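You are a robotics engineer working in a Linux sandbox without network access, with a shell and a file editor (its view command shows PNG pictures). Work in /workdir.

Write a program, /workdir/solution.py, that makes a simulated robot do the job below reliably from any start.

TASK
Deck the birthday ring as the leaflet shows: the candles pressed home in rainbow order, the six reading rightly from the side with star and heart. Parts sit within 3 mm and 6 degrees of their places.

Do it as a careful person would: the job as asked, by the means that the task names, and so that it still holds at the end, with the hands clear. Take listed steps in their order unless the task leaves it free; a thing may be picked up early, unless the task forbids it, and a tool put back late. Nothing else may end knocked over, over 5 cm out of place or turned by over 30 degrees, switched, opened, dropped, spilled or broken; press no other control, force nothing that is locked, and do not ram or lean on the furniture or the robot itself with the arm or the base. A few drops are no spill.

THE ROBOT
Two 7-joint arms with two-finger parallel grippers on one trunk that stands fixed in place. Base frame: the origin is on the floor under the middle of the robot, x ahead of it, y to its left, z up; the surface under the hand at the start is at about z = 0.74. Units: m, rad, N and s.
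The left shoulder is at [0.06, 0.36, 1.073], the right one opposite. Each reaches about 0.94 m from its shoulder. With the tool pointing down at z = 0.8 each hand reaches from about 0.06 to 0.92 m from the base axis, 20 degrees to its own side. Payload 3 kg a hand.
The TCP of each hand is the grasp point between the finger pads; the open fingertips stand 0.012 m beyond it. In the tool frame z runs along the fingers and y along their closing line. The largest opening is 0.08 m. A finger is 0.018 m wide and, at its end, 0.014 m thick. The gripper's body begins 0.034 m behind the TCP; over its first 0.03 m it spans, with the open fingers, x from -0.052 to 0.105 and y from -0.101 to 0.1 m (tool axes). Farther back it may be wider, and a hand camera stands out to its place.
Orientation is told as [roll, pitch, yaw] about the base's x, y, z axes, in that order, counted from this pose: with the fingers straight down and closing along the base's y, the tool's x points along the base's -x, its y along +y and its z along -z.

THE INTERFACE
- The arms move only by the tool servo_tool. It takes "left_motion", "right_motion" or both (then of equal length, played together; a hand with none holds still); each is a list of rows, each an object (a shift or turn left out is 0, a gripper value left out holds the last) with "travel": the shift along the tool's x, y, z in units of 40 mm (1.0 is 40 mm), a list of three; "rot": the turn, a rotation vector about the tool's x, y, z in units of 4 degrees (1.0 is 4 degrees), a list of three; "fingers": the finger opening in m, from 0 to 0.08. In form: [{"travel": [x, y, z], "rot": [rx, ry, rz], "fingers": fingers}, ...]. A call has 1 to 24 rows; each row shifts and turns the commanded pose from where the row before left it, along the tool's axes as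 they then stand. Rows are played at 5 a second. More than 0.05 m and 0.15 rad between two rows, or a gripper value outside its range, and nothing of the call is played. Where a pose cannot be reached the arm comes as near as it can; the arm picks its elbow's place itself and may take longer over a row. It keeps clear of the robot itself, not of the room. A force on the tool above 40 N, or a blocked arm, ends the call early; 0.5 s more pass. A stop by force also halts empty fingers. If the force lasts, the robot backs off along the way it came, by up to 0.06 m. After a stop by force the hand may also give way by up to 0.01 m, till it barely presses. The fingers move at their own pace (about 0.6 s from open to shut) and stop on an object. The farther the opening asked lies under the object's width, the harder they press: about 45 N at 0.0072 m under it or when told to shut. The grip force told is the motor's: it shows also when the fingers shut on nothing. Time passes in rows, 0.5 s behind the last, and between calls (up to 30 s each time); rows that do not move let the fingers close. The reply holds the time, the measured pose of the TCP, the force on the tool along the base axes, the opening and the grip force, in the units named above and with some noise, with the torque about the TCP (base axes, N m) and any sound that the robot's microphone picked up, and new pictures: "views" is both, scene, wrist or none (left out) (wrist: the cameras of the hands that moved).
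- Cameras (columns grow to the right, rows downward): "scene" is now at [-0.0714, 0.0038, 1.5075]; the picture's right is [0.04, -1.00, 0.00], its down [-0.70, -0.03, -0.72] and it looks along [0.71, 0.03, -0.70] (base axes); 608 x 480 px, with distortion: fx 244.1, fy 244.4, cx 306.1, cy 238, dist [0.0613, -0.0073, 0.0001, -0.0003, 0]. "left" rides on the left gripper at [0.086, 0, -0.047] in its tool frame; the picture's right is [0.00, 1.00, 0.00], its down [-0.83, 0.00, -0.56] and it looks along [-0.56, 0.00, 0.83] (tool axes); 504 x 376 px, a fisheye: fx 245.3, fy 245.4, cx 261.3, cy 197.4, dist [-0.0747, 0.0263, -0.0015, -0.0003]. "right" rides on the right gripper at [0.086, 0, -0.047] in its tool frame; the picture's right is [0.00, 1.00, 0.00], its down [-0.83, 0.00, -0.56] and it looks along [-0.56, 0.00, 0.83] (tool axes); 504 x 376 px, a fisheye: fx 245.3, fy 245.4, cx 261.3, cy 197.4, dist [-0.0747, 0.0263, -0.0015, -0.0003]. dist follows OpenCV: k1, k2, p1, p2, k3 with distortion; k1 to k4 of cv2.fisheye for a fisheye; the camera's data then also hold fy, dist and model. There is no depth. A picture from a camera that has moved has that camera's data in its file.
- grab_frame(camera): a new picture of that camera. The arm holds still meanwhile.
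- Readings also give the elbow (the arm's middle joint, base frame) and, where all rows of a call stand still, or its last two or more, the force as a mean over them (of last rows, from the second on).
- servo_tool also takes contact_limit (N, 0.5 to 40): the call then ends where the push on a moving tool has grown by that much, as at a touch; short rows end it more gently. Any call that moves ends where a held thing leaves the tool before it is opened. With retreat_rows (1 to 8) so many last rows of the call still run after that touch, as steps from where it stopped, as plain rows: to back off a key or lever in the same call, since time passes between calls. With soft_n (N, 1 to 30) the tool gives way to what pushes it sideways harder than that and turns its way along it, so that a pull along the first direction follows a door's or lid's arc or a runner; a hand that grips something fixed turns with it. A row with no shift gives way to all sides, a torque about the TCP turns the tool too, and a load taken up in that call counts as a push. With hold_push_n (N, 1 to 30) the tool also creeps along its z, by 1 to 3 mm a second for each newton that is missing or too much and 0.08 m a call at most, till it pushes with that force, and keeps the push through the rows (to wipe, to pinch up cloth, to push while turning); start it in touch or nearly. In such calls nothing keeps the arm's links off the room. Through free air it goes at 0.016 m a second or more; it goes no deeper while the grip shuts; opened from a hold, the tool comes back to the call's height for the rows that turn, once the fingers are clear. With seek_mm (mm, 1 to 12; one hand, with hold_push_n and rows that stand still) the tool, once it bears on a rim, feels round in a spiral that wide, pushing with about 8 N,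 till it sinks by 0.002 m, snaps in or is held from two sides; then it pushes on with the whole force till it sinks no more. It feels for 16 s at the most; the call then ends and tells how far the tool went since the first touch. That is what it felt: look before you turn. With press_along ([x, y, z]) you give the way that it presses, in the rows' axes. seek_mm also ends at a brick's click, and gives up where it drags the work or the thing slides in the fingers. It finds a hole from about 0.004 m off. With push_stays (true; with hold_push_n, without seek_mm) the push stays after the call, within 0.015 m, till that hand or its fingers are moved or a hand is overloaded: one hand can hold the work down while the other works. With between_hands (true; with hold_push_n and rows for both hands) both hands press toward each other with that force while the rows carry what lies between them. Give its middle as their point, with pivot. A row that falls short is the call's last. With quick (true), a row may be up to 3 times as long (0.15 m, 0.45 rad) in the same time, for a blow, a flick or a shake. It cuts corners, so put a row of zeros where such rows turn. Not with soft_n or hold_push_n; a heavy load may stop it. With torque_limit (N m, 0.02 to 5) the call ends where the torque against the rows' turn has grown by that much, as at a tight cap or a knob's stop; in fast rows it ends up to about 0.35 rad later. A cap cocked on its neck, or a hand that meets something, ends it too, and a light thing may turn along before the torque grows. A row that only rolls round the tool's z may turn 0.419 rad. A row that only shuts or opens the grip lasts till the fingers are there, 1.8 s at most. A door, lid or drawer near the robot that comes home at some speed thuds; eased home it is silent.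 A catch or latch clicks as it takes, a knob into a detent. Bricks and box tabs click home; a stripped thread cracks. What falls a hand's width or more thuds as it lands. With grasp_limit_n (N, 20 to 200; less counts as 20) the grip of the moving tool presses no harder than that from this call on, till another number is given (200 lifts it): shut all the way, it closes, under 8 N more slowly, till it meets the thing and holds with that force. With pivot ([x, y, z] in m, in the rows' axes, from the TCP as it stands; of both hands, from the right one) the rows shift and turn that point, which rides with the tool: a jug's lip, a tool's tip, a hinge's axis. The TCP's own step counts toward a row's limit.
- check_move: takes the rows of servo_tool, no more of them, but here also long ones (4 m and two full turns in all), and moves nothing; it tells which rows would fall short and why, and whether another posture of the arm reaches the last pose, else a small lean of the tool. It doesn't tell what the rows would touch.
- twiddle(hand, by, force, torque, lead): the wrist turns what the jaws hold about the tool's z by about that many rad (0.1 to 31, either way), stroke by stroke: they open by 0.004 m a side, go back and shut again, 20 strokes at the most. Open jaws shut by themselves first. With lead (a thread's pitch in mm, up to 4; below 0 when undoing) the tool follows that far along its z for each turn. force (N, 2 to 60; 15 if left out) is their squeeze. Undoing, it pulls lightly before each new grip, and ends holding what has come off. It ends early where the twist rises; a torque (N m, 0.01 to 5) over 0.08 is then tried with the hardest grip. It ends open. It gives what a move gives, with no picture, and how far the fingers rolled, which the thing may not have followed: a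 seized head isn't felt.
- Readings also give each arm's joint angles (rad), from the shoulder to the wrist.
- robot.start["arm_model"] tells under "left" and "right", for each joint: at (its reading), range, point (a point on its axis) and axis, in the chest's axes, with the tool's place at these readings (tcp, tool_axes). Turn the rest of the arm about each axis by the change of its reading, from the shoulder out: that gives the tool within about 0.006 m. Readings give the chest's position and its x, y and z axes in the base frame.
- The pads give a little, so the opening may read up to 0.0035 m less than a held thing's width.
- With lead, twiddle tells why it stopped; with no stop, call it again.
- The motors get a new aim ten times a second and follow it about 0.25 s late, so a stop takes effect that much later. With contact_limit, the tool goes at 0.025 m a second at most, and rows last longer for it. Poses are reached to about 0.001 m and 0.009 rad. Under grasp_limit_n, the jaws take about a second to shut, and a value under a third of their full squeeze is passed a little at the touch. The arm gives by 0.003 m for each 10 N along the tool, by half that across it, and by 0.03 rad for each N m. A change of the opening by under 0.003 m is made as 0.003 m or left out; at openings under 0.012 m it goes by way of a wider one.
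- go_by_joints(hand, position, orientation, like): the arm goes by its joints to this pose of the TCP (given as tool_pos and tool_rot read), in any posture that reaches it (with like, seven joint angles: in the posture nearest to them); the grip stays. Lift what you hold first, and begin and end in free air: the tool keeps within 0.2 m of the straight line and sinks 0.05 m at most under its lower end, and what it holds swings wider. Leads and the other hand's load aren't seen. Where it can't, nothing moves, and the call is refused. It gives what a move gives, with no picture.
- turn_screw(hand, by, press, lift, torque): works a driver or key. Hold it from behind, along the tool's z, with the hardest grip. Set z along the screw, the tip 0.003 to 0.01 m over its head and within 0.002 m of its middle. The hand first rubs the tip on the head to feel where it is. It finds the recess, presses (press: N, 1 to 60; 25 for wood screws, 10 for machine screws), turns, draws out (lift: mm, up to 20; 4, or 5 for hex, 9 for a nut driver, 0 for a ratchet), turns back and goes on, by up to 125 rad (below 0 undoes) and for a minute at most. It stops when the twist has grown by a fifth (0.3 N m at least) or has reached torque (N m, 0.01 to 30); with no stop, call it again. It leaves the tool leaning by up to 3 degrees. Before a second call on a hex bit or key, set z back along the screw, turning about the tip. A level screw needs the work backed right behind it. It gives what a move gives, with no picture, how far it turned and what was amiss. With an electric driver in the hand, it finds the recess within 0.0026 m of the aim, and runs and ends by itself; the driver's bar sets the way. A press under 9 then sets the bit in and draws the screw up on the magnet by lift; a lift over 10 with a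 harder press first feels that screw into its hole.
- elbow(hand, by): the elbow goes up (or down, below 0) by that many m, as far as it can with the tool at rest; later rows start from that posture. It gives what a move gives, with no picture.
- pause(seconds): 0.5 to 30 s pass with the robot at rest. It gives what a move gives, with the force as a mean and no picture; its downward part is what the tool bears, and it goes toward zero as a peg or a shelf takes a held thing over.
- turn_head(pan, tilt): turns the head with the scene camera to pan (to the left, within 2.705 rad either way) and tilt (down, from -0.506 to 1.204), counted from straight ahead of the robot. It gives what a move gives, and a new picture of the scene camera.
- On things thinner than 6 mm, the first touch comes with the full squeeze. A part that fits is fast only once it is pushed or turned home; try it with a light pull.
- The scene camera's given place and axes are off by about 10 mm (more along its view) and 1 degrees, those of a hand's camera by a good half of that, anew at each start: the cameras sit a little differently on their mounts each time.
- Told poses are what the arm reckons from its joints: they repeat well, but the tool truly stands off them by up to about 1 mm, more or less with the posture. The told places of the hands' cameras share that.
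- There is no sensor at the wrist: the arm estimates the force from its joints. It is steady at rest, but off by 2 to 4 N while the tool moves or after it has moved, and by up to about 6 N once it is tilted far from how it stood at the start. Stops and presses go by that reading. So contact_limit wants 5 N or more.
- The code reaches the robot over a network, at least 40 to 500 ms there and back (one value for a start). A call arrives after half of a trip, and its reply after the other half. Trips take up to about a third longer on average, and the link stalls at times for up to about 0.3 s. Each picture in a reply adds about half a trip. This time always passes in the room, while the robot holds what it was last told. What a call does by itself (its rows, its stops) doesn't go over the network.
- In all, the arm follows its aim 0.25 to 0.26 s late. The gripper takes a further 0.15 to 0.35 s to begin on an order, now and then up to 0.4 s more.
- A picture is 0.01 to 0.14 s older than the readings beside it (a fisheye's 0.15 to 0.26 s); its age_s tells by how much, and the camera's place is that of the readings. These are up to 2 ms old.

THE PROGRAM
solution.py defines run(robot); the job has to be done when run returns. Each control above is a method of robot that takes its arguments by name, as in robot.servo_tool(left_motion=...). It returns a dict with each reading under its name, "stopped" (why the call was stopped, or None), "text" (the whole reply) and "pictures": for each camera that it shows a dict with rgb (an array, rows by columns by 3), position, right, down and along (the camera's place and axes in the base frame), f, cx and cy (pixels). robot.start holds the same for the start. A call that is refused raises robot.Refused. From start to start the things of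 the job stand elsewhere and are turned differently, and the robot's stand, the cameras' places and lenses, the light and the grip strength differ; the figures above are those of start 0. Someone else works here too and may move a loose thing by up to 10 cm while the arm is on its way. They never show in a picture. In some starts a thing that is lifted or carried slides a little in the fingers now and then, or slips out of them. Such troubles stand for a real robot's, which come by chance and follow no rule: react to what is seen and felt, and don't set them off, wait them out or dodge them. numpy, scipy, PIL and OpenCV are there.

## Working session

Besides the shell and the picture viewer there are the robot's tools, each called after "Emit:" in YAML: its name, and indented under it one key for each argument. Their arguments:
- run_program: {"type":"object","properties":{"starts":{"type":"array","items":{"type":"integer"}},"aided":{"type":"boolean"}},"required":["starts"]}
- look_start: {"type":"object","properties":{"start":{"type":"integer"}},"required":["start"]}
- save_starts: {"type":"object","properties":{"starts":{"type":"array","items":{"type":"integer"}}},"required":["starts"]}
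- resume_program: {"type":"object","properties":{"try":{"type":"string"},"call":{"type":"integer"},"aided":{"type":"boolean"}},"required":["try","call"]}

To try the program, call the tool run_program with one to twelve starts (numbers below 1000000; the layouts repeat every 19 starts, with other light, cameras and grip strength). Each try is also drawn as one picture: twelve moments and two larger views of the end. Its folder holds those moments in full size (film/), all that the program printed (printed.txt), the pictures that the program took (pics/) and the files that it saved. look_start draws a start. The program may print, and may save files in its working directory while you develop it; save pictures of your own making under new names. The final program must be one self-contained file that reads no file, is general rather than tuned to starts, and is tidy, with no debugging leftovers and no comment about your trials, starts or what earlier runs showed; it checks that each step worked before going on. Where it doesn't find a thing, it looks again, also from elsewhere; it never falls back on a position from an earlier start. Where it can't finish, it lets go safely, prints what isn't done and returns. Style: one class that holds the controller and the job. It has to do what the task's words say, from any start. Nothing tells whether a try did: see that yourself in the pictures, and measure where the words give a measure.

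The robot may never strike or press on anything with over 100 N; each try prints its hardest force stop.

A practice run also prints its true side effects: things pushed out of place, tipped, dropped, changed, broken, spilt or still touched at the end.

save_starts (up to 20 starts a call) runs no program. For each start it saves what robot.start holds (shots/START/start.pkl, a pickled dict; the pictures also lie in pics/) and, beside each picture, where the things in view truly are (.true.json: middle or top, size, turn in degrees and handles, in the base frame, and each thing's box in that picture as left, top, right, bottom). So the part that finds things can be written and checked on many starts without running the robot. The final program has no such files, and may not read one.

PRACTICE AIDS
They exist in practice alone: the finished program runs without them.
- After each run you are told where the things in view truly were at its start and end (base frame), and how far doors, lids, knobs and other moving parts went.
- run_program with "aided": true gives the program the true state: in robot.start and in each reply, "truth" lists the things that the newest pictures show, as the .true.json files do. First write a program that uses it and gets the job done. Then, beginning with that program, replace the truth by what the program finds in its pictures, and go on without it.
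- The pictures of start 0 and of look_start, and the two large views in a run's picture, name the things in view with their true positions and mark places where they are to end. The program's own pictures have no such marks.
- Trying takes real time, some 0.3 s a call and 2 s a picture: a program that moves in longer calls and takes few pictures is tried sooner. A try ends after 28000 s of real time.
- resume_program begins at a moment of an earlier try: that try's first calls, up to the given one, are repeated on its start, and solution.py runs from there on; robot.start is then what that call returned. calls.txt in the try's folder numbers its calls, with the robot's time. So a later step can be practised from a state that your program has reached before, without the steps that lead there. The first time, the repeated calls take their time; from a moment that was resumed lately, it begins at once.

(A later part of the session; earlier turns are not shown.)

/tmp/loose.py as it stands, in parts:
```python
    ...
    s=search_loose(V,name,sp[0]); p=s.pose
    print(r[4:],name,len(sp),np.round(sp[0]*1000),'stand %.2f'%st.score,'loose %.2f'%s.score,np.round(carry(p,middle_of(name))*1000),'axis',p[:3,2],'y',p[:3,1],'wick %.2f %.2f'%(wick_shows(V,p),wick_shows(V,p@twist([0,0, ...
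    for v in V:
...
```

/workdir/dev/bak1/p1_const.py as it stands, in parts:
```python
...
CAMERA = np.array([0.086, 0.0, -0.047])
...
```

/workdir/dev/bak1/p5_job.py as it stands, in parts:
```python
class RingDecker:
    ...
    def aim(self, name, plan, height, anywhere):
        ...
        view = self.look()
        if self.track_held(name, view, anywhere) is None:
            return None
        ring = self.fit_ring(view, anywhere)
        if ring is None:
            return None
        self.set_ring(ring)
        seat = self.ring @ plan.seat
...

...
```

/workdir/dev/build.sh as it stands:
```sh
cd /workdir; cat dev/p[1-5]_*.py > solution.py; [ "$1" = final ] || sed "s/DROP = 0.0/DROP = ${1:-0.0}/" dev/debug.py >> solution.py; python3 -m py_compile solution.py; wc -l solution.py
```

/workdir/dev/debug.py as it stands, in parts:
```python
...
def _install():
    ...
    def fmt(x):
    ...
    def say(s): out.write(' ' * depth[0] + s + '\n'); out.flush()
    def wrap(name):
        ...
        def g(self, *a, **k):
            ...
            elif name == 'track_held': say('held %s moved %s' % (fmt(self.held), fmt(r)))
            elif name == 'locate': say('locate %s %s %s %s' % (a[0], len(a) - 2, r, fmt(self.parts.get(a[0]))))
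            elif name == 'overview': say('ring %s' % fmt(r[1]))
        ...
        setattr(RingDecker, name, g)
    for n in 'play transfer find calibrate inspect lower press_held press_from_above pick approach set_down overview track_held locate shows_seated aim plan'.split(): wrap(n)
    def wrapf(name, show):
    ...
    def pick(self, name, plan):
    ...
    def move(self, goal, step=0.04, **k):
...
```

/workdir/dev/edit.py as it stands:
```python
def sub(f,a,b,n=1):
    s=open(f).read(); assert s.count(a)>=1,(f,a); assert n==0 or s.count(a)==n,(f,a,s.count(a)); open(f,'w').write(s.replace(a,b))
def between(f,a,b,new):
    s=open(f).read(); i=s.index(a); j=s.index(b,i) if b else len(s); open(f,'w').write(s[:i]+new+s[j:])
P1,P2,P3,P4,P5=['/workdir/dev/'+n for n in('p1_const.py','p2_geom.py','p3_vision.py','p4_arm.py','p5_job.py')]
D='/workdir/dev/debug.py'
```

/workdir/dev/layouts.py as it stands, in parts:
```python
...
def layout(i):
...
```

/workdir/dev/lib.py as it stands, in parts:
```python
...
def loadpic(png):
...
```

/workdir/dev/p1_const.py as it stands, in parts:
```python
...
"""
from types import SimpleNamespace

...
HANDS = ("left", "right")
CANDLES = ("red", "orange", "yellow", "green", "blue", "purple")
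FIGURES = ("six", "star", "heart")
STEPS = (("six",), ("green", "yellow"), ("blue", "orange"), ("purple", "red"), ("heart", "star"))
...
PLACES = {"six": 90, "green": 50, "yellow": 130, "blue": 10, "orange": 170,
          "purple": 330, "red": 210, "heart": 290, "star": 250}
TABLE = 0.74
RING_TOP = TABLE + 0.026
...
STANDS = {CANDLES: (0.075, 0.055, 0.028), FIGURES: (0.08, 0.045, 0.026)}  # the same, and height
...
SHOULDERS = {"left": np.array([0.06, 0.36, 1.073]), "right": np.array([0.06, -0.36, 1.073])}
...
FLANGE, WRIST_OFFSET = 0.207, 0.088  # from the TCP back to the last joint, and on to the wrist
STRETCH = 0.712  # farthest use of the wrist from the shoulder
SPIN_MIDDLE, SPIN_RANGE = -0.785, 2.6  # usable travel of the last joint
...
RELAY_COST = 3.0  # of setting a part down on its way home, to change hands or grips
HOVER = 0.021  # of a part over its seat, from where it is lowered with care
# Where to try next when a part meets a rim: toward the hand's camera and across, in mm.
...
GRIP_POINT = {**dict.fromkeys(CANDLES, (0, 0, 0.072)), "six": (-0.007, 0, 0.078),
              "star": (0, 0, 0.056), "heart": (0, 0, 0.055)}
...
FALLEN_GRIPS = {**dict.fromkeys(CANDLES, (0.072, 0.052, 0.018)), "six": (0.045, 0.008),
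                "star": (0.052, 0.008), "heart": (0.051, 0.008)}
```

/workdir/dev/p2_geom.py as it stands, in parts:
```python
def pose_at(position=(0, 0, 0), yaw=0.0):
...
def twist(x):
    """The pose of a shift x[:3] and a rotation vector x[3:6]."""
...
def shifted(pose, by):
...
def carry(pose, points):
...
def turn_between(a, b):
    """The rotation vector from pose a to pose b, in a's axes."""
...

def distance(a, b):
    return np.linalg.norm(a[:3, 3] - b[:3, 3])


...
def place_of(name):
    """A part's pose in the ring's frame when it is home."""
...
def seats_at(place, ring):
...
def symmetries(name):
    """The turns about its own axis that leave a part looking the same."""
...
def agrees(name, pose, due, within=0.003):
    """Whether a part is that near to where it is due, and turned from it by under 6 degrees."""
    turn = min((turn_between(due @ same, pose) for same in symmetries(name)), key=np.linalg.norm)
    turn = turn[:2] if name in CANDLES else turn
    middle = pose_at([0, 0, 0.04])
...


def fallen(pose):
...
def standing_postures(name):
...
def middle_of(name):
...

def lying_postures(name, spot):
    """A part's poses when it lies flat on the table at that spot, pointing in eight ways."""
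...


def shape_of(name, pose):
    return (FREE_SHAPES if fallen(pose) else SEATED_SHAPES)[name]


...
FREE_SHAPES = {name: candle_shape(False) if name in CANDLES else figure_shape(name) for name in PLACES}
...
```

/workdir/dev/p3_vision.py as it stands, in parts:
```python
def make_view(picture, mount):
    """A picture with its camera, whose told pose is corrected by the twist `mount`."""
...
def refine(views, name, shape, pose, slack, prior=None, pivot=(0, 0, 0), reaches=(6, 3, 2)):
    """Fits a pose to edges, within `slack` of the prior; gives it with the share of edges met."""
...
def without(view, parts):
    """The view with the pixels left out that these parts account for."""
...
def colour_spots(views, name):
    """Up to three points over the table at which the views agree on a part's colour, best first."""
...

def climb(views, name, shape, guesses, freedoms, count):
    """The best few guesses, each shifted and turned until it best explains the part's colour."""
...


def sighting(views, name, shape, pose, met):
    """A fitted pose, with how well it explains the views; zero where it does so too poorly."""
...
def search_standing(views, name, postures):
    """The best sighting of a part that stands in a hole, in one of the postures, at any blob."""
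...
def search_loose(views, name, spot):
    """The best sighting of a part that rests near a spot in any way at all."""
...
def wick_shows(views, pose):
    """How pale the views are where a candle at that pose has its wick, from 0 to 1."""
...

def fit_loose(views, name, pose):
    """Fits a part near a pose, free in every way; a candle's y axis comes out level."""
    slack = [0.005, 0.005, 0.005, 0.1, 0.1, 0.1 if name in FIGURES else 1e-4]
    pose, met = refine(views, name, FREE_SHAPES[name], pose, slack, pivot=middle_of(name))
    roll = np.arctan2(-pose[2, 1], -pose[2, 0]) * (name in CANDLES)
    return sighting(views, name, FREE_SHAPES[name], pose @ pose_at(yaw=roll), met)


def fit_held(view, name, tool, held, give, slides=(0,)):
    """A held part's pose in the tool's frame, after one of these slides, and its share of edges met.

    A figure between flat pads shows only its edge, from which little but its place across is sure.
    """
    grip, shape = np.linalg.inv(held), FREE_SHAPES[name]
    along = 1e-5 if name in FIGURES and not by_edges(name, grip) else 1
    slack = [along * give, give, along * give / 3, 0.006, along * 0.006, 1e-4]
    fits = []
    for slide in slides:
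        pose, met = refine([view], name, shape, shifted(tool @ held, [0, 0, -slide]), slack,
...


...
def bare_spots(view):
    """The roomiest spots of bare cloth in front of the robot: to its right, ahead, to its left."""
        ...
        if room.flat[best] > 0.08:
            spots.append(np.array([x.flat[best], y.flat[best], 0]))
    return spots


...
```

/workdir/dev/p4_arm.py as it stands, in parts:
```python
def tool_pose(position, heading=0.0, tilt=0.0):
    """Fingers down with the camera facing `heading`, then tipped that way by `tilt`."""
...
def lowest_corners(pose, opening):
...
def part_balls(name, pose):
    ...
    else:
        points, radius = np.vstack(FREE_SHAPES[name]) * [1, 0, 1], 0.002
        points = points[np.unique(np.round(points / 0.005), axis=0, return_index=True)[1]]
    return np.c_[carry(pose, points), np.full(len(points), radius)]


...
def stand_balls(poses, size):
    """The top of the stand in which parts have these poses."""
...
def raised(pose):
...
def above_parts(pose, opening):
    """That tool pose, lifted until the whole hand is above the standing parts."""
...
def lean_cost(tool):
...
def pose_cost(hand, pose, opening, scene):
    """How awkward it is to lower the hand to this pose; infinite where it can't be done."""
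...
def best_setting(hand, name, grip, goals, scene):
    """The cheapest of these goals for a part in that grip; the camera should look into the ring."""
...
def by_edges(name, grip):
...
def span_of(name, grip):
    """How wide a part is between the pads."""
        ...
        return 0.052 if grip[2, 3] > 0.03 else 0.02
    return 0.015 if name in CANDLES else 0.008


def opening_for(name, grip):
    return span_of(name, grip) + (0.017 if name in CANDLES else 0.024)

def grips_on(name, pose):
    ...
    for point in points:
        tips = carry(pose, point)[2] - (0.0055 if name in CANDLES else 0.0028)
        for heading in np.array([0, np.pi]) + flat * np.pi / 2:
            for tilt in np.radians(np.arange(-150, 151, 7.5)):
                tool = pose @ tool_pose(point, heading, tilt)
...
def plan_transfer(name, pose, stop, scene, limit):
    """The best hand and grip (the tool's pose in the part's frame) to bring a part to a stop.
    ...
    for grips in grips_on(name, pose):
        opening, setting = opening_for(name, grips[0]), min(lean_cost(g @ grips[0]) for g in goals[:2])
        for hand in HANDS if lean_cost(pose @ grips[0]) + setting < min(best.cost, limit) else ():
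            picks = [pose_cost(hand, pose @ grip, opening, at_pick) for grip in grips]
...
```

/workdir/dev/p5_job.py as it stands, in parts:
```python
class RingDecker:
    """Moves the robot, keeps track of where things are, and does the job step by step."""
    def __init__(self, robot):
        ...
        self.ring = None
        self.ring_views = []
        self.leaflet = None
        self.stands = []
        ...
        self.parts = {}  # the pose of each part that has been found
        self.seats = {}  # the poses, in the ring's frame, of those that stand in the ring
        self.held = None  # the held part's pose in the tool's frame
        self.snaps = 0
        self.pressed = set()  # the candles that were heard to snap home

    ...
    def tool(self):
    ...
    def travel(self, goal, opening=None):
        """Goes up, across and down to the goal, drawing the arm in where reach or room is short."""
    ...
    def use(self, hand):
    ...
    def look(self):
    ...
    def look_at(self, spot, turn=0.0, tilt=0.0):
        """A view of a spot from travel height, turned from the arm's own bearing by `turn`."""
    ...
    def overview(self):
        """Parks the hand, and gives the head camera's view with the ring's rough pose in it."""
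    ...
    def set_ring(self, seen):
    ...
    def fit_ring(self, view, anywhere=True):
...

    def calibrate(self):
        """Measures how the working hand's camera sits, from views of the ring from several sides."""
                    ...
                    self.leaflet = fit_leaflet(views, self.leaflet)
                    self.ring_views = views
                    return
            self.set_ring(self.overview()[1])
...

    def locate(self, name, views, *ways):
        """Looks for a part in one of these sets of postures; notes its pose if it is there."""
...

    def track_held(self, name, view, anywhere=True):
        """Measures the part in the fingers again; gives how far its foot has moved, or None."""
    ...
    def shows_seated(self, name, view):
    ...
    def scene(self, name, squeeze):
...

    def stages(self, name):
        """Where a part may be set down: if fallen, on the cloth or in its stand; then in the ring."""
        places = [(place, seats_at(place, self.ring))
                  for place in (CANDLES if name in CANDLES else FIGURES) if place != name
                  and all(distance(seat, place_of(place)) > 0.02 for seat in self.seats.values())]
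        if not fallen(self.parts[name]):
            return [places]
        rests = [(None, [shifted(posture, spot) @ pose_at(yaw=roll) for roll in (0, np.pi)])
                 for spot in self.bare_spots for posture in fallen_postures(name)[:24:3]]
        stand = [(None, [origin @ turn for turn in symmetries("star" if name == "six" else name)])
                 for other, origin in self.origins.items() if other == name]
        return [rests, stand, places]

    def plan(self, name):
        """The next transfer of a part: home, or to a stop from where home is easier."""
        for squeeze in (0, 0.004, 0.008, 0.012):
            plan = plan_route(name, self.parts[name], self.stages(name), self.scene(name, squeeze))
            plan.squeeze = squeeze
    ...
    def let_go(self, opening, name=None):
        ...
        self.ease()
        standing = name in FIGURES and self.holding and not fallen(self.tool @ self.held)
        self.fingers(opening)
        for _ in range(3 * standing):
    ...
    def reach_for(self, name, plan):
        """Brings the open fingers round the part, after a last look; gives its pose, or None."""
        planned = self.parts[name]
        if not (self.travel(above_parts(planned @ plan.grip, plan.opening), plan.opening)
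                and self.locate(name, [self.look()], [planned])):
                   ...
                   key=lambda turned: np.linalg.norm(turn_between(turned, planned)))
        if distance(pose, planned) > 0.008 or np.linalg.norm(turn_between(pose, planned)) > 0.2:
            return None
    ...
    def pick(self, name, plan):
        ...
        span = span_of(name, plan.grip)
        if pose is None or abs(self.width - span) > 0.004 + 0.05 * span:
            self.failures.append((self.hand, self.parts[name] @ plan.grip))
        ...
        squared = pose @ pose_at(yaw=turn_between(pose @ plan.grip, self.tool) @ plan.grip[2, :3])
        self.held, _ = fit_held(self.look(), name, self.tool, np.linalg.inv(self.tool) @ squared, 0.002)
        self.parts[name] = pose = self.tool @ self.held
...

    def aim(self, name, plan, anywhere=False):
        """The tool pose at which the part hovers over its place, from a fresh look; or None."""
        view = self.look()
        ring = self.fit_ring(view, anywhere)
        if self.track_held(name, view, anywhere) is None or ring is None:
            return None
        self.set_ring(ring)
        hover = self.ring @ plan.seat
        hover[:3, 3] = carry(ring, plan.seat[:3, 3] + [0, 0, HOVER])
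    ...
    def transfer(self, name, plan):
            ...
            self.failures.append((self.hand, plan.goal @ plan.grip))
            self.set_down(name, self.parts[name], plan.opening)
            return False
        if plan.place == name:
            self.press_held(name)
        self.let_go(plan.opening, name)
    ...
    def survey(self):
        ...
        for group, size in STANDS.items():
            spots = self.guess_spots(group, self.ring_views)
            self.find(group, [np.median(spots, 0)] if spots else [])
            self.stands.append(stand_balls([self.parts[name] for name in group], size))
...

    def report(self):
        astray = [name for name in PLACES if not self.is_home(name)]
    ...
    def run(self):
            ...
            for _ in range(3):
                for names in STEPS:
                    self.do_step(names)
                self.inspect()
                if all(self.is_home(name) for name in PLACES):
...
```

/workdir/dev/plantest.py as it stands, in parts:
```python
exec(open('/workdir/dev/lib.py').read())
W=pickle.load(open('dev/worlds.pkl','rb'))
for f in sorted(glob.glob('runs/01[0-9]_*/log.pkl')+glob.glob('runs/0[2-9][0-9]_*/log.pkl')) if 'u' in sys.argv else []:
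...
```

View /workdir/v/a.png

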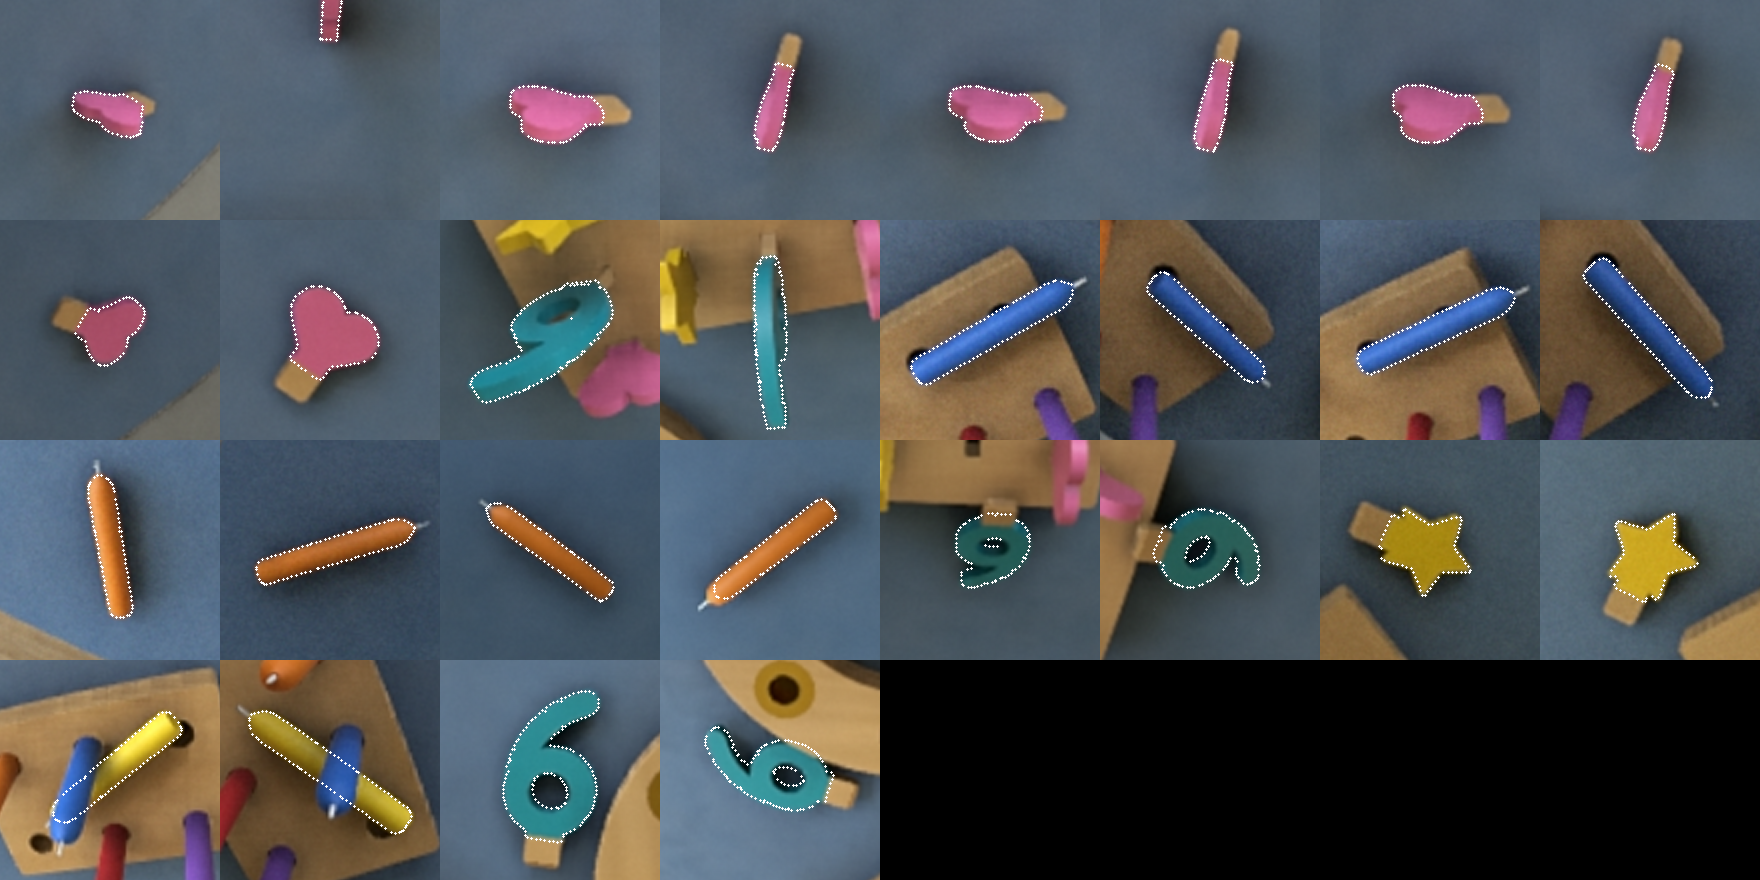

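```bash
cd /workdir && python3 - <<'E'
exec(open('/workdir/dev/edit.py').read())
between(P2,'def lying_postures(','def shape_of','''def half_thickness(name):
    return 0.0075 if name in CANDLES else 0.004


def lying_poses(name, spot, heading):
    """A part's poses, either side up, when it lies flat on that spot with its top toward `heading`."""
    flat = pose_at(spot + [0, 0, half_thickness(name)], heading) @ twist([0, 0, 0, 0, np.pi / 2, 0])
    return [flat @ pose_at(-middle_of(name), roll + np.pi / 2 * (name in FIGURES)) for roll in (0, np.pi)]


''')
between(P3,'def fit_loose(','def fit_held(','''def fit_loose(views, name, pose):
    """Fits a part near a pose: flat on the table, ring or a stand, unless the views say otherwise."""
    shape, middle = FREE_SHAPES[name], middle_of(name)
    slack = np.array([0.005, 0.005, 0.005, 0.1, 0.1, 0.1 if name in FIGURES else 1e-4])
    pose, met = refine(views, name, shape, pose, slack, pivot=middle)
    if name in CANDLES:
        pose = pose @ pose_at(yaw=np.arctan2(-pose[2, 1], -pose[2, 0]))  # makes its y axis level
    free = sighting(views, name, shape, pose, met)
    spot = carry(pose, middle)
    spot[2] = TABLE if spot[2] - half_thickness(name) < TABLE + 0.013 else RING_TOP + 0.001
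    flat = nearest(lying_poses(name, spot, np.arctan2(pose[1, 2], pose[0, 2])), pose)
    upward = np.abs(flat[2, :3]) > 0.5
    slack *= np.where(np.r_[upward, ~upward], 0.02, 1)
    flat = sighting(views, name, shape, *refine(views, name, shape, flat, slack, pivot=middle))
    return flat if flat.score > free.score - 0.1 else free


''')
sub(P2,'def distance(a, b):','''def nearest(poses, pose):
    """The one of these poses that is turned least from that pose."""
    return min(poses, key=lambda other: np.linalg.norm(turn_between(other, pose)))


def distance(a, b):''')
sub(P2,'''    turn = min((turn_between(due @ same, pose) for same in symmetries(name)), key=np.linalg.norm)
''','''    turn = turn_between(nearest([due @ same for same in symmetries(name)], pose), pose)
''')
sub(P3,'y.flat[best], 0]))','y.flat[best], TABLE]))')
# ---- planning
sub(P4,"tips = carry(pose, point)[2] - (0.0055 if name in CANDLES else 0.0028)","tips = carry(pose, point)[2] - 0.72 * half_thickness(name)")
sub(P4,"return 0.015 if name in CANDLES else 0.008","return 2 * half_thickness(name)")
sub(P4,"np.arange(-150, 151, 7.5)","np.arange(-150, 151, 5)")
sub(P4,'''        opening, setting = opening_for(name, grips[0]), min(lean_cost(g @ grips[0]) for g in goals[:2])
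''','''        if not fallen(goals[0]) and np.linalg.norm(carry(grips[0], CAMERA)[:2]) < 0.05:
            continue  # the camera couldn't see the foot
        opening, setting = opening_for(name, grips[0]), min(lean_cost(g @ grips[0]) for g in goals[:2])
''')
sub(P1,'STRETCH =','CAMERA = (0.086, 0, -0.047)  # in the tool\'s frame\nSTRETCH =')
sub(P1,'HOVER = 0.021','MAX_TRIES = 8  # transfers of one part\nHOVER = 0.021')
# ---- job
sub(P5,"        self.seats = {}  #","        self.close_views = {}  # of the parts that have fallen\n        self.seats = {}  #")
sub(P5,"        self.snaps = 0\n","        self.tries = dict.fromkeys(PLACES, 0)\n        self.snaps = 0\n")
between(P5,'    def locate(','    def track_held(','''    def sift(self, name, views):
        """The views without the parts of the other kind, some of which are alike in colour."""
        others = {other: pose for other, pose in self.parts.items()
                  if (other in CANDLES) != (name in CANDLES)}
        return [without(view, others) for view in views]

    def note(self, name, seen, close_views=None):
        """Takes note of a part's sighting; tells whether there was one."""
        if seen.score > 0:
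            self.parts[name], self.close_views[name] = seen.pose, close_views
            self.seats.pop(name, None)
            if not fallen(seen.pose) and any(distance(seen.pose, self.ring @ place_of(place)) < 0.006
                                             for place in PLACES):
                self.seats[name] = np.linalg.inv(self.ring) @ seen.pose
        return seen.score > 0

    def locate(self, name, views):
        """Finds a part that stands in a known hole in these views, and any other in further ones."""
        views = self.sift(name, views)
        standing = search_standing(views, name, standing_postures(name))
        holes = [*self.origins.values(), *(self.ring @ place_of(place) for place in PLACES)]
        expected = not self.origins or any(distance(standing.pose, hole) < 0.003 for hole in holes)
        if expected and self.note(name, standing):
            return True
        spots = colour_spots(views, name)
        if not spots or distance(pose_at(spots[0]), shifted(self.tool, [0, 0, -0.18])) > 0.2:
            return False
        views = self.sift(name, [self.look_at(spots[0], turn, tilt)
                                 for turn, tilt in ((-1.2, -0.2), (0, 0.35), (1.2, -0.2))])
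        standing = search_standing(views, name, standing_postures(name))
        loose = search_loose(views, name, (colour_spots(views, name) or spots)[0])
        if loose.score > standing.score + 0.1:
            return self.note(name, loose, views)
        return self.note(name, standing)

    def guess_spots(self, names, views, count=1):
        return [spot for name in names for spot in colour_spots(self.sift(name, views), name)[:count]]

    def search_spot(self, spot, missing):
        """Views a spot from two sides, notes what is there, and gives what is still missing."""
        self.use(min(HANDS, key=lambda hand: np.linalg.norm(spot - SHOULDERS[hand])
                     - 0.12 * (hand == self.hand)))
        views = [self.look_at(spot, turn) for turn in (0.7, -0.7)]
        ring = self.fit_ring(views[1])
        if ring is not None and distance(ring, self.tool) < 0.25:
            self.set_ring(ring)
        for name, pose in list(self.parts.items()):
            if (name not in self.seats and self.close_views.get(name) is None
                    and distance(pose, pose_at(spot)) < 0.2):
                self.note(name, search_standing(self.sift(name, views), name, standing_postures(name)))
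        return views, [name for name in missing if not self.locate(name, views)]

    def find(self, names, spots):
        """Looks closely at the spots, then all over the table; tells whether all parts were found."""
        missing = list(names)
        for name in missing:
            self.parts.pop(name, None)
            self.seats.pop(name, None)
        sweep = [np.array([x, y, TABLE]) for y in (0.45, 0.15, -0.15, -0.45) for x in (0.75, 0.42)]
        spots, visited, asked_head = list(spots), [], False
        while missing and len(visited) < 16:
            if not spots and not asked_head:
                spots, asked_head = self.guess_spots(missing, self.overview()[:1], 2), True
                visited.clear()
            if not spots and not sweep:
                break
            spot = (spots or sweep).pop(0)
            if all(np.linalg.norm((spot - other)[:2]) > 0.04 for other in visited):
                visited.append(spot)
                views, missing = self.search_spot(spot, missing)
                spots = self.guess_spots(missing[:1], views) + spots
        return not missing

''')
between(P5,'    def stages(','    def plan(','''    def stages(self, name):
        """Where a part may be set down: if fallen, on the cloth or in a stand; then in the ring."""
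        def free(hole):
            return all(distance(hole, pose) > 0.02 for pose in self.parts.values())

        kind = CANDLES if name in CANDLES else FIGURES
        places = [(place, seats_at(place, self.ring)) for place in kind
                  if place != name and free(self.ring @ place_of(place))]
        if not fallen(self.parts[name]):
            return [places]
        rests = [(None, lying_poses(name, spot, heading))
                 for spot in self.bare_spots for heading in np.radians(np.arange(0, 360, 45))]
        holes = [(None, [self.origins[other] @ turn for turn in symmetries(kind[-1])])
                 for other in kind if free(self.origins[other])]
        return [rests, holes, places]

''')
sub(P5,'''        standing = name in FIGURES and self.holding and not fallen(self.tool @ self.held)
''','''        standing = (name in FIGURES and self.holding and not fallen(self.tool @ self.held)
                    and not by_edges(name, np.linalg.inv(self.held)))
''')
between(P5,'        planned = self.parts[name]\n','        if distance(pose, planned) > 0.008','''        planned, close_views = self.parts[name], self.close_views.get(name)
        if not self.travel(above_parts(planned @ plan.grip, plan.opening), plan.opening):
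            return None
        views = self.sift(name, [self.look()])
        seen = (fit_loose(close_views + views, name, planned) if close_views
                else search_standing(views, name, [planned]))
        if not self.note(name, seen):
            return None
        pose = nearest([seen.pose @ turn for turn in symmetries(name)], planned)
''')
between(P5,'        self.held, _ = fit_held(','    def aim(','''        self.held = np.linalg.inv(self.tool) @ squared
        if not fallen(plan.goal):
            self.held, _ = fit_held(self.look(), name, self.tool, self.held, 0.002)
        self.parts[name] = pose = self.tool @ self.held
        self.seats.pop(name, None)
        if not fallen(pose):
            self.move(shifted(self.tool, HOVER * pose[:3, 2]), 0.007)
        self.move(raised(self.tool), 0.015)
        slid = 0.0 if fallen(plan.goal) and self.holding else self.track_held(name, self.look())
        if slid is None or slid > 0.005 + 0.005 * fallen(pose):
            self.set_down(name, pose, plan.opening)
        return self.holding

''')
between(P5,'        ring = self.fit_ring(view, anywhere)\n        if self.track_held','        hover = self.ring @ plan.seat','''        if self.track_held(name, view, anywhere) is None:
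            return None
        ring = self.fit_ring(view, anywhere)
        ring = self.ring if ring is None else ring  # a tilted hand may see too little of it
        self.set_ring(ring)
''')
sub(P5,'''            self.set_down(name, self.parts[name], plan.opening)
            return False
''','''            self.set_down(name, self.parts[name], plan.opening)
            self.review_ring()
            return False
''')
sub(P5,'    def calibrate(self):','''    def review_ring(self):
        ring = self.fit_ring(self.look_at(self.ring[:3, 3]))
        self.set_ring(self.overview()[1] if ring is None else ring)

    def calibrate(self):''')
between(P5,'            self.find(group, [np.median','    def report(','''            if not self.find(group, [np.median(spots, 0)] if spots else []):
                raise RuntimeError(f"can't find the {', '.join(set(group) - set(self.parts))}")
            self.stands.append(stand_balls([self.parts[name] for name in group], size))
        self.origins = dict(self.parts)

    def next_transfer(self):
        """The part to move next, and its plan: of one step's parts, the more awkward one.

        A step is put off only while its part is lost or hemmed in.
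        """
        for names in STEPS:
            plans = {name: self.plan(name) for name in names if name in self.parts
                     and not self.is_home(name) and self.tries[name] < MAX_TRIES}
            possible = [(name, plan) for name, plan in plans.items() if plan.cost < np.inf]
            if possible:
                return max(possible, key=lambda pair: round(pair[1].cost / RELAY_COST))
        return None

    def deck(self):
        for name, plan in iter(self.next_transfer, None):
            self.tries[name] += 1
            if not self.transfer(name, plan):
                self.find([name], [self.parts[name][:3, 3], self.tool[:3, 3]])
            if name in CANDLES and self.is_home(name) and name not in self.pressed:
                self.press_from_above(name)

    def inspect(self):
        """Looks the ring over from two sides, and finds the parts that don't show at their places."""
        views = [self.look_at(self.ring[:3, 3], turn) for turn in (0.7, -0.7)]
        amiss = [name for name in PLACES
                 if name not in self.seats or not any(self.shows_seated(name, view) for view in views)]
        self.find(amiss, [self.parts[name][:3, 3] for name in amiss if name in self.parts])
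        self.pressed = {name for name in self.pressed if self.is_home(name)}

''')
sub(P5,'''                for names in STEPS:
                    self.do_step(names)
''','''                self.deck()
''')
sub(D,"say('locate %s %s %s %s' % (a[0], len(a) - 2, r, fmt(self.parts.get(a[0]))))","say('note %s %s %.2f %s axis %s' % (a[0], 'loose' if len(a) > 2 else '', a[1].score, fmt(a[1].pose), fmt(a[1].pose[:3, 2]) if fallen(a[1].pose) else ''))")
sub(D,"elif name == 'locate'","elif name == 'note'"); sub(D,"track_held locate","track_held note")
E
sh dev/build.sh 0.5; python3 - <<'E'
s=open('/tmp/loose.py').read().replace("'wick %.2f %.2f'%(wick_shows(V,p),wick_shows(V,p@twist([0,0,.093,np.pi,0,0]))),","")
exec(s)
E
cat > /tmp/surv.py <<'E'
exec(open('/workdir/dev/lib.py').read())
for f in sorted(glob.glob('runs/02*/log.pkl')):
    L=pickle.load(open(f,'rb')); b=layout(int(f.split('start')[1].split('/')[0])%19)
    V=[make_view(e['reply']['pictures'][e['hand']],L[4]['mount']) for e in L[:4]]
    H=[make_view(loadpic(sorted(glob.glob(f[:-7]+'pics/*scene.png'))[-1 if 0 else 0 if '000_' not in sorted(glob.glob(f[:-7]+'pics/*scene.png'))[0] else 1]),np.zeros(6))]
    o=f[5:16]
    for g in (CANDLES,FIGURES):
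        c=np.mean([b[n]['centre'] for n in g],0)
        for vs in (V,H):
            s=[p for n in g for p in colour_spots(vs,n)[:1]]
            o+=' | %d %s'%(len(s),np.round(np.linalg.norm((np.median(s,0)-c)[:2])*1000) if s else None)
    print(o,[np.round(s[:2],2).tolist() for s in bare_spots(H[0])])
E
python3 /tmp/surv.py
```

```text
1507 solution.py
start13 heart 3 [597. 494. 763.] stand 0.00 loose 1.54 [596. 492. 763.] axis [ 0.7  -0.61  0.38] y [-0.66 -0.75  0.02] 0.1 1.4 s
start13 heart 3 [597. 493. 765.] stand 0.00 loose 1.66 [597. 491. 764.] axis [ 0.7  -0.62  0.36] y [-0.67 -0.74  0.  ] 0.1 1.5 s
start13 heart 2 [597. 493. 765.] stand 0.00 loose 1.66 [597. 492. 764.] axis [ 0.7  -0.62  0.34] y [ 0.67  0.75 -0.01] 0.1 1.6 s
start13 heart 3 [596. 493. 766.] stand 0.00 loose 1.63 [597. 492. 764.] axis [ 0.7  -0.62  0.34] y [-0.66 -0.75  0.01] 0.1 1.5 s
start13 heart 3 [543. 505. 760.] stand 0.00 loose 1.63 [545. 513. 744.] axis [-0.38  0.93  0.  ] y [-0.  0. -1.] 0.1 1.5 s
start16 six 2 [623. 356. 798.] stand 0.96 loose 1.40 [616. 350. 812.] axis [ 0.29 -0.25  0.92] y [0.51 0.85 0.07] 0.1 4.2 s
start12 blue 1 [ 683. -306.  774.] stand 0.00 loose 1.62 [ 683. -309.  775.] axis [0.1 1.  0. ] y [-1.   0.1  0. ] 0.1 1.0 s
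start12 blue 1 [ 682. -308.  772.] stand 0.00 loose 1.61 [ 681. -309.  775.] axis [ 0.09  1.   -0.  ] y [-1.    0.09  0.  ] 0.1 1.0 s
start15 orange 1 [ 461. -508.  751.] stand 0.00 loose 1.26 [ 458. -506.  747.] axis [-0.65  0.76  0.  ] y [-0.76 -0.65  0.  ] 0.1 1.0 s
start15 orange 1 [378.  77. 767.] stand 0.00 loose 1.34 [378.  69. 748.] axis [-0.71 -0.7  -0.  ] y [ 0.7  -0.71 -0.  ] 0.1 1.2 s
start14 six 1 [858. 382. 765.] stand 0.00 loose 1.37 [864. 385. 757.] axis [ 0.81  0.53 -0.26] y [-0.22 -0.15 -0.96] 0.1 3.8 s
start12 star 1 [507. 151. 758.] stand 0.00 loose 1.43 [507. 156. 748.] axis [0.1  0.99 0.06] y [-0.03 -0.06  1.  ] 0.1 2.0 s
start17 yellow 3 [ 622. -353.  774.] stand 0.00 loose 1.22 [ 621. -362.  775.] axis [ 0.08 -1.   -0.  ] y [ 1.    0.08 -0.  ] 0.1 1.2 s
start16 six 1 [630. -77. 760.] stand 0.00 loose 1.45 [629. -82. 744.] axis [-1.    0.02  0.  ] y [-0. -0. -1.] 0.1 4.2 s
020_start1/ | 6 16.0 | 6 8.0 | 3 42.0 | 3 11.0 [[0.48, -0.27], [0.47, -0.01], [0.47, 0.26]]
020_start10 | 4 122.0 | 5 34.0 | 3 25.0 | 3 80.0 [[0.5, -0.25], [0.41, 0.11], [0.42, 0.24]]
020_start14 | 5 32.0 | 6 17.0 | 2 348.0 | 3 543.0 [[0.48, -0.25], [0.43, -0.17], [0.5, 0.25]]
020_start3/ | 4 385.0 | 5 14.0 | 3 30.0 | 3 56.0 [[0.42, -0.25], [0.35, 0.17], [0.37, 0.3]]
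020_start6/ | 6 22.0 | 6 33.0 | 3 19.0 | 3 44.0 [[0.39, -0.2], [0.41, 0.02], [0.38, 0.25]]
020_start9/ | 6 26.0 | 6 24.0 | 3 25.0 | 3 36.0 [[0.42, -0.39], [0.36, -0.06], [0.35, 0.16]]
021_start12 | 6 19.0 | 6 9.0 | 3 32.0 | 3 14.0 [[0.45, -0.35], [0.38, 0.11], [0.45, 0.28]]
021_start13 | 4 117.0 | 6 53.0 | 3 35.0 | 3 34.0 [[0.44, -0.27], [0.38, 0.07], [0.49, 0.24]]
021_start15 | 6 23.0 | 6 20.0 | 3 92.0 | 3 14.0 [[0.5, -0.26], [0.38, 0.1], [0.5, 0.25]]
021_start16 | 5 15.0 | 6 27.0 | 3 32.0 | 3 37.0 [[0.5, -0.25], [0.42, -0.04], [0.42, 0.21]]
021_start17 | 4 113.0 | 6 26.0 | 3 81.0 | 3 40.0 [[0.42, -0.27], [0.33, 0.05], [0.45, 0.26]]
021_start18 | 6 20.0 | 6 10.0 | 3 40.0 | 3 524.0 [[0.5, -0.25], [0.39, -0.07], [0.46, 0.29]]
```

```bash
cd /workdir && python3 - <<'E'
exec(open('/workdir/dev/edit.py').read())
sub(P3,'def climb(','''def crowd_of(spots):
    """The middle of the thickest crowd among the spots."""
    apart = np.linalg.norm(np.array(spots)[:, None] - spots, axis=2)
    return np.mean(spots, 0, where=apart[np.minimum(apart, 0.13).sum(1).argmin(), :, None] < 0.13)


def climb(''')
sub(P5,"self.guess_spots(group, self.ring_views)","self.guess_spots(group, [view], 2)")
sub(P5,"[np.median(spots, 0)] if spots","[crowd_of(spots)] if spots")
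sub(P5,"        self.ring_views = []\n",""); sub(P5,"                    self.ring_views = views\n","")
E
cat > /tmp/surv.py <<'E'
exec(open('/workdir/dev/lib.py').read())
o=''
for f in sorted(glob.glob('runs/02*/log.pkl')+glob.glob('runs/01[23]*/log.pkl')):
    b=layout(int(f.split('start')[1].split('/')[0])%19)
    H=[make_view(loadpic([p for p in sorted(glob.glob(f[:-7]+'pics/*scene.png')) if '000_' not in p][0]),np.zeros(6))]
    o+='\n'+f[5:16]
    for g in (CANDLES,FIGURES):
        c=np.mean([b[n]['centre'] for n in g if n in b],0)
        s=[p for n in g for p in colour_spots(H,n)[:2]]
        o+=' | %d %s'%(len(s),np.round(np.linalg.norm((crowd_of(s)-c)[:2])*1000) if s else None)
print(o.replace('\n','; '))
E
python3 /tmp/surv.py
cat > dev/falltest.py <<'E'
"""Plans for random fallen parts beside the stands, at the stage of the job when they are due."""
exec(open('/workdir/dev/lib.py').read())
import collections
W=pickle.load(open('dev/worlds.pkl','rb')); rng=np.random.default_rng(int(sys.argv[2])); res=collections.Counter(); order=sum(STEPS,()); T=time.time()
for k in range(int(sys.argv[1])):
    i=k%19; ring,l,parts=W[i]; name=order[rng.integers(9)] if rng.random()<.6 else FIGURES[rng.integers(3)]
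    d=RingDecker(SimpleNamespace(start={})); d.ring,d.leaflet,d.parts,d.origins=ring,l,dict(parts),dict(parts)
    d.stands=[stand_balls([parts[n] for n in g],s) for g,s in STANDS.items()]
    d.bare_spots=[np.array([min(.5,x-.19),y,TABLE]) for x,y in ((parts['red'][0,3],-.26),(ring[0,3]-.07,.05),(parts['six'][0,3],.25))]
    for n in order[:order.index(name)]: d.seats[n]=place_of(n)
    d.set_ring(ring); sc=d.scene(name,0)
    while True:
        a=rng.uniform(0,6.28); r=rng.uniform(.05,.2); p=lying_poses(name,np.array([*(parts[name][:2,3]+r*np.array([np.cos(a),np.sin(a)])),TABLE]),rng.uniform(0,6.28))[rng.integers(2)*(name in FIGURES)]
        B=np.vstack([part_balls(name,p)[:,:3],p[:3,3]])
        if (np.linalg.norm(B[:,None,:2]-sc.balls[sc.balls[:,2]<.78][:,:2],axis=2)-sc.balls[sc.balls[:,2]<.78][:,3]).min()>.006: break
    d.parts[name]=p; o=f'{i} {name} {np.round(carry(p,middle_of(name))[:2],2)} r{r:.2f}'; t=time.time()
    for _ in range(4):
        q=d.plan(name)
        if q.cost==np.inf:
            d2=dict(d.parts)
            can=plan_transfer(name,d.parts[name],(None,sum((s[1] for s in d.stages(name)[0][::3]),[])),sc,np.inf).cost<np.inf
            o+=' NONE'+(' (pickable)' if can else ''); break
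        o+=' >%s:%s(%.1f)'%(q.hand[0],q.place or ('rest' if fallen(q.goal) else 'hole'),q.cost); d.parts[name]=q.goal
        if q.place==name: break
    ok='NONE' not in o; res[('fig' if name in FIGURES else 'can',ok)]+=1
    if not ok or '-v' in sys.argv: print(o,'%.0fs'%(time.time()-t),flush=True)
print(res,time.time()-T)
E
timeout 550 python3 dev/falltest.py 38 0 -v
```

```text
; 012_start11 | 8 26.0 | 5 30.0; 012_start5/ | 8 37.0 | 5 74.0; 013_start0/ | 8 22.0 | 6 24.0; 013_start1/ | 8 10.0 | 6 28.0; 013_start14 | 8 17.0 | 5 10.0; 013_start4/ | 7 58.0 | 6 74.0; 013_start7/ | 9 55.0 | 5 59.0; 013_start8/ | 9 41.0 | 5 30.0; 020_start1/ | 8 10.0 | 6 29.0; 020_start10 | 7 55.0 | 5 50.0; 020_start14 | 8 17.0 | 5 10.0; 020_start3/ | 7 40.0 | 6 65.0; 020_start6/ | 8 37.0 | 5 46.0; 020_start9/ | 8 32.0 | 5 24.0; 021_start12 | 8 10.0 | 6 22.0; 021_start13 | 8 33.0 | 6 42.0; 021_start15 | 9 27.0 | 6 31.0; 021_start16 | 9 30.0 | 6 46.0; 021_start17 | 8 21.0 | 6 46.0; 021_start18 | 9 12.0 | 5 68.0
0 star [0.91 0.29] r0.14 NONE 2s
1 star [0.63 0.32] r0.09 >l:rest(11.6) >l:hole(8.6) >l:star(0.0) 7s
2 six [0.57 0.26] r0.15 >l:rest(10.5) >r:six(6.0) 6s
3 star [0.68 0.19] r0.15 >l:rest(12.4) >l:hole(8.4) >l:star(0.2) 8s
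4 red [ 0.59 -0.34] r0.18 >r:rest(8.5) >l:red(5.2) 10s
5 red [ 0.5  -0.08] r0.18 >r:rest(8.4) >r:red(5.2) 9s
6 purple [ 0.64 -0.46] r0.17 >r:rest(8.6) >l:purple(5.2) 10s
7 heart [0.78 0.36] r0.07 NONE 3s
8 heart [0.94 0.48] r0.11 NONE 2s
9 six [0.47 0.47] r0.15 >l:six(5.8) 1s
10 star [0.71 0.29] r0.14 >l:rest(11.3) >l:hole(8.3) >l:star(0.0) 6s
11 star [0.51 0.33] r0.11 >l:rest(11.6) >l:hole(8.4) >l:star(0.2) 7s
12 heart [0.5  0.23] r0.16 >l:rest(11.6) >l:hole(8.4) >l:heart(0.0) 8s
13 star [0.55 0.38] r0.16 >l:hole(8.9) >l:star(0.1) 3s
14 star [0.8  0.09] r0.19 NONE 9s
15 six [0.74 0.51] r0.17 >l:rest(8.7) >l:six(5.7) 4s
16 yellow [ 0.58 -0.06] r0.19 >l:rest(8.6) >l:yellow(5.3) 12s
17 heart [0.86 0.3 ] r0.16 >l:rest(10.8) >l:heart(5.3) 4s
18 red [ 0.75 -0.11] r0.11 NONE 15s
0 red [ 0.8 -0.1] r0.09 >r:rest(8.6) >l:red(5.3) 10s
1 star [0.63 0.31] r0.09 >l:rest(11.9) >l:hole(8.6) >l:star(0.0) 7s
2 heart [0.76 0.41] r0.11 >l:rest(11.5) >r:heart(5.8) 4s
3 star [0.63 0.21] r0.10 NONE 13s
4 purple [ 0.74 -0.49] r0.19 >r:rest(8.3) >r:purple(5.1) 8s
5 heart [0.57 0.46] r0.11 >l:rest(11.7) >l:hole(8.5) >l:heart(0.1) 7s
6 heart [0.52 0.31] r0.09 >l:rest(11.7) >l:hole(8.6) >r:heart(0.3) 7s
7 heart [0.7  0.47] r0.20 >l:heart(5.8) 1s
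8 six [0.96 0.52] r0.15 NONE 2s
9 green [ 0.64 -0.32] r0.13 >r:rest(8.5) >r:green(5.3) 8s
10 green [ 0.87 -0.36] r0.17 >r:rest(9.4) >r:green(5.4) 9s
11 star [0.68 0.47] r0.15 >l:hole(8.5) >l:star(0.2) 3s
12 star [0.68 0.03] r0.12 NONE 13s
13 heart [0.58 0.36] r0.17 >l:rest(8.2) >l:heart(5.2) 5s
14 yellow [ 0.57 -0.2 ] r0.11 >l:rest(8.5) >r:yellow(5.3) 11s
15 six [0.77 0.17] r0.17 >l:rest(9.4) >l:six(5.8) 4s
16 heart [0.55 0.49] r0.11 >l:star(10.0) >l:heart(0.1) 3s
17 green [ 0.8  -0.44] r0.16 >r:rest(8.4) >r:green(5.2) 9s
18 six [0.78 0.18] r0.20 >l:rest(9.6) >r:six(5.5) 4s
Counter({('fig', True): 20, ('can', True): 10, ('fig', False): 7, ('can', False): 1}) 256.4494433403015
```

```bash
cd /workdir && python3 - <<'E'
exec(open('/workdir/dev/edit.py').read())
between(P4,'def opening_for(',None,'''def skew_of(grip):
    """How far a grip's closing line is from lying across the part, as a sine."""
    return abs(grip[2, 1])


def opening_for(name, grip):
    return min(span_of(name, grip) + (0.017 if name in CANDLES else 0.024) + 0.03 * skew_of(grip), 0.08)


def grips_on(name, pose):
    """Tool poses in the part's frame, in groups that differ only by a turn about its axis."""
    if not fallen(pose):
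        return [[turn @ tool_pose(GRIP_POINT[name], heading, tilt) for turn in symmetries(name)]
                for tilt in np.radians(np.arange(-35, 51, 5))
                for heading in ((0, np.pi) if name == "six" else (0,))]
    flat = name in FIGURES and abs(pose[2, 0]) < abs(pose[2, 1])
    points = [(0, 0, z) for z in FALLEN_GRIPS[name]] if flat or name in CANDLES else [GRIP_POINT[name]]
    groups = []
    for point, heading, tilt, skew in product(points, (0, np.pi), np.radians(np.arange(-150, 151, 5)),
                                              (0, -0.6, 0.6) if flat or name in CANDLES else (0,)):
        tool = pose_at(yaw=skew) @ pose @ tool_pose(point, heading + flat * np.pi / 2, tilt)
        tool[:3, 3] = carry(pose, point)
        tool[2, 3] += tool[2, 3] - 0.72 * half_thickness(name) - lowest_corners(tool, 0)[0]
        groups.append([np.linalg.inv(pose) @ tool])
    return groups


def picks_of(name, pose, scene, limit):
    """The ways to take a part for less than that cost, as cost, hand and grip, cheapest first."""
    scene = SimpleNamespace(balls=np.vstack([scene.balls, part_balls(name, pose)]),
                            failures=scene.failures)
    picks = []
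    for grips, hand in product(grips_on(name, pose), HANDS):
        if lean_cost(pose @ grips[0]) < limit:
            costs = [pose_cost(hand, pose @ grip, opening_for(name, grip), scene) for grip in grips]
            picks.append((min(costs) + 2 * skew_of(grips[0]), hand, grips[np.argmin(costs)]))
    return sorted((pick for pick in picks if pick[0] < limit), key=lambda pick: pick[0])


def plan_transfer(name, picks, stop, scene, limit):
    """The best of the picks for bringing a part to a stop, if one costs less than the limit.

    A stop is the name of a place in the ring, or None, with the poses that the part may have there.
    """
    place, goals = stop
    best = SimpleNamespace(cost=np.inf)
    for taking, hand, grip in picks:
        shows_foot = skew_of(grip) < 0.01 and np.linalg.norm(carry(grip, CAMERA)[:2]) > 0.05
        at_least = taking + min(lean_cost(goal @ grip) for goal in goals[:2])
        if at_least < limit and (shows_foot or fallen(goals[0])):
            setting, goal = best_setting(hand, name, grip, goals, scene)
            if taking + setting < limit:
                limit = taking + setting
                best = SimpleNamespace(cost=limit, hand=hand, grip=grip, place=place, goal=goal,
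                                       opening=opening_for(name, grip))
    return best


def plan_route(name, pose, stages, scene, limit=np.inf):
    """The first transfer on a part's best way home, by at most one stop from each stage in turn."""
    picks = picks_of(name, pose, scene, limit)
    best = plan_transfer(name, picks, (name, seats_at(name, scene.ring)), scene, limit)
    for index in reversed(range(len(stages))):
        for stop in stages[index]:
            spare = min(best.cost, limit) - RELAY_COST
            first = plan_transfer(name, picks, stop, scene, spare)
            if first.cost < spare:
                rest = plan_route(name, first.goal, stages[index + 1:], scene, spare - first.cost)
                first.cost += RELAY_COST + rest.cost
                best = min(best, first, key=lambda plan: plan.cost)
    return best


''')
sub(P1,'from types import','from itertools import product\nfrom types import')
sub(P4,'''        points, radius = np.vstack(FREE_SHAPES[name]) * [1, 0, 1], 0.002
''','''        tab = [(x, 0, z) for x in (-0.008, 0.008) for z in (0.002, 0.01)]
        points, radius = np.vstack([tab, *FREE_SHAPES[name]]) * [1, 0, 1], 0.002
''')
sub(P5,"abs(self.width - span) > 0.004 + 0.05 * span:","abs(self.width - span) > 0.004 + (0.05 + 0.5 * skew_of(plan.grip)) * span:")
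sub('dev/falltest.py',"can=plan_transfer(name,d.parts[name],(None,sum((s[1] for s in d.stages(name)[0][::3]),[])),sc,np.inf).cost<np.inf","can=len(picks_of(name,d.parts[name],sc,np.inf))>0")
sub('dev/falltest.py',"d.parts[name]=q.goal\n","d.parts[name]=q.goal; o+='s'*int(skew_of(q.grip)>.1)\n")
E
sh dev/build.sh 0.5; (python3 dev/plantest.py > /tmp/pt.txt &) ; timeout 560 python3 dev/falltest.py 38 0 -v | grep "NONE\|)s\|Counter"; cut -c1-130 /tmp/pt.txt
```

```text
1524 solution.py
0 star [0.91 0.29] r0.14 NONE 0s
2 six [0.57 0.26] r0.15 >l:rest(10.5)s >l:six(5.9) 10s
7 heart [0.78 0.36] r0.07 >l:rest(9.3)s >r:heart(5.2) 9s
8 heart [0.94 0.48] r0.11 NONE 0s
14 star [0.94 0.43] r0.20 NONE 0s
17 heart [0.86 0.3 ] r0.16 >l:rest(10.1)s >l:heart(5.2) 10s
18 red [ 0.75 -0.11] r0.11 >r:rest(10.0)s >l:red(5.4) 18s
2 heart [0.76 0.41] r0.11 >l:rest(9.8)s >r:heart(5.7) 9s
3 star [0.63 0.21] r0.10 >l:rest(12.9)s >l:hole(8.5) >l:star(0.2) 13s
8 six [0.96 0.52] r0.15 NONE 0s
12 star [0.68 0.03] r0.12 NONE 2s
Counter({('fig', True): 22, ('can', True): 11, ('fig', False): 5}) 411.3147819042206
0 six l-5 gre r yel l15 ora l20 blu r red l20(c2.9 s0.672) pur r10 hea l sta l 2.7
1 six l5 gre>red r(c3.4 s0.654) gre l5 yel l10 blu l15 ora r5 pur r25(c2.7 s0.700) red r hea l5 sta l 3.8
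2 six l5 gre r yel l blu r ora l5 pur l red l hea l sta l 3.3
3 six r5 gre r yel r blu r ora r pur r red r hea l sta l 2.3
4 six>heart l5(c3.7 s0.602) six r-5 gre r yel r10 ora r20 blu r red r20 pur r hea l sta l 2.3
5 six l-5 gre r yel r blu l ora r pur l5 red r hea l sta l5 3.3
6 six r5 gre r yel r blu r ora r pur r red r hea r sta r 2.3
7 six l20 gre r10 yel r15 blu r ora r pur r5 red r5 hea l sta l10 1.6
8 six l10 gre r yel r5 ora r20 blu r red r25(c2.8 s0.699) pur r5 sta l20 hea l5 2.7
9 six l5 gre r yel l blu r ora l pur r red l hea l sta l 3.4
10 six l5 gre r-5 yel r blu r ora r pur r red r hea l sta l 2.2
11 six l-5 gre r yel l blu l5 ora r pur l red r hea l-5 sta l 2.9
12 six r-5 gre r yel r blu r ora r pur r red r hea l sta l 2.5
13 six l10 gre r yel l10 blu r ora r5 pur r red r hea l sta l 2.6
14 six l-5 gre r yel r blu r ora r pur r red r10 sta l25(c2.8 s0.551) hea l 2.4
15 six l gre r yel r blu r ora r5 pur r red r5 hea l sta l 2.3
16 six l5 gre r yel r10 ora r20 blu r red r25 pur r5 hea l sta l 2.2
17 six l10 gre r yel r blu r ora r pur r red r hea l sta l 2.0
18 six l-5 gre r5 yel r blu r ora r pur r5 red r5 hea l sta l 1.9
```

```bash
cd /workdir && sh dev/build.sh 0.5 && grep -n "DROP =" solution.py
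```

```text
1524 solution.py
1503:    DROP = 0.5
```

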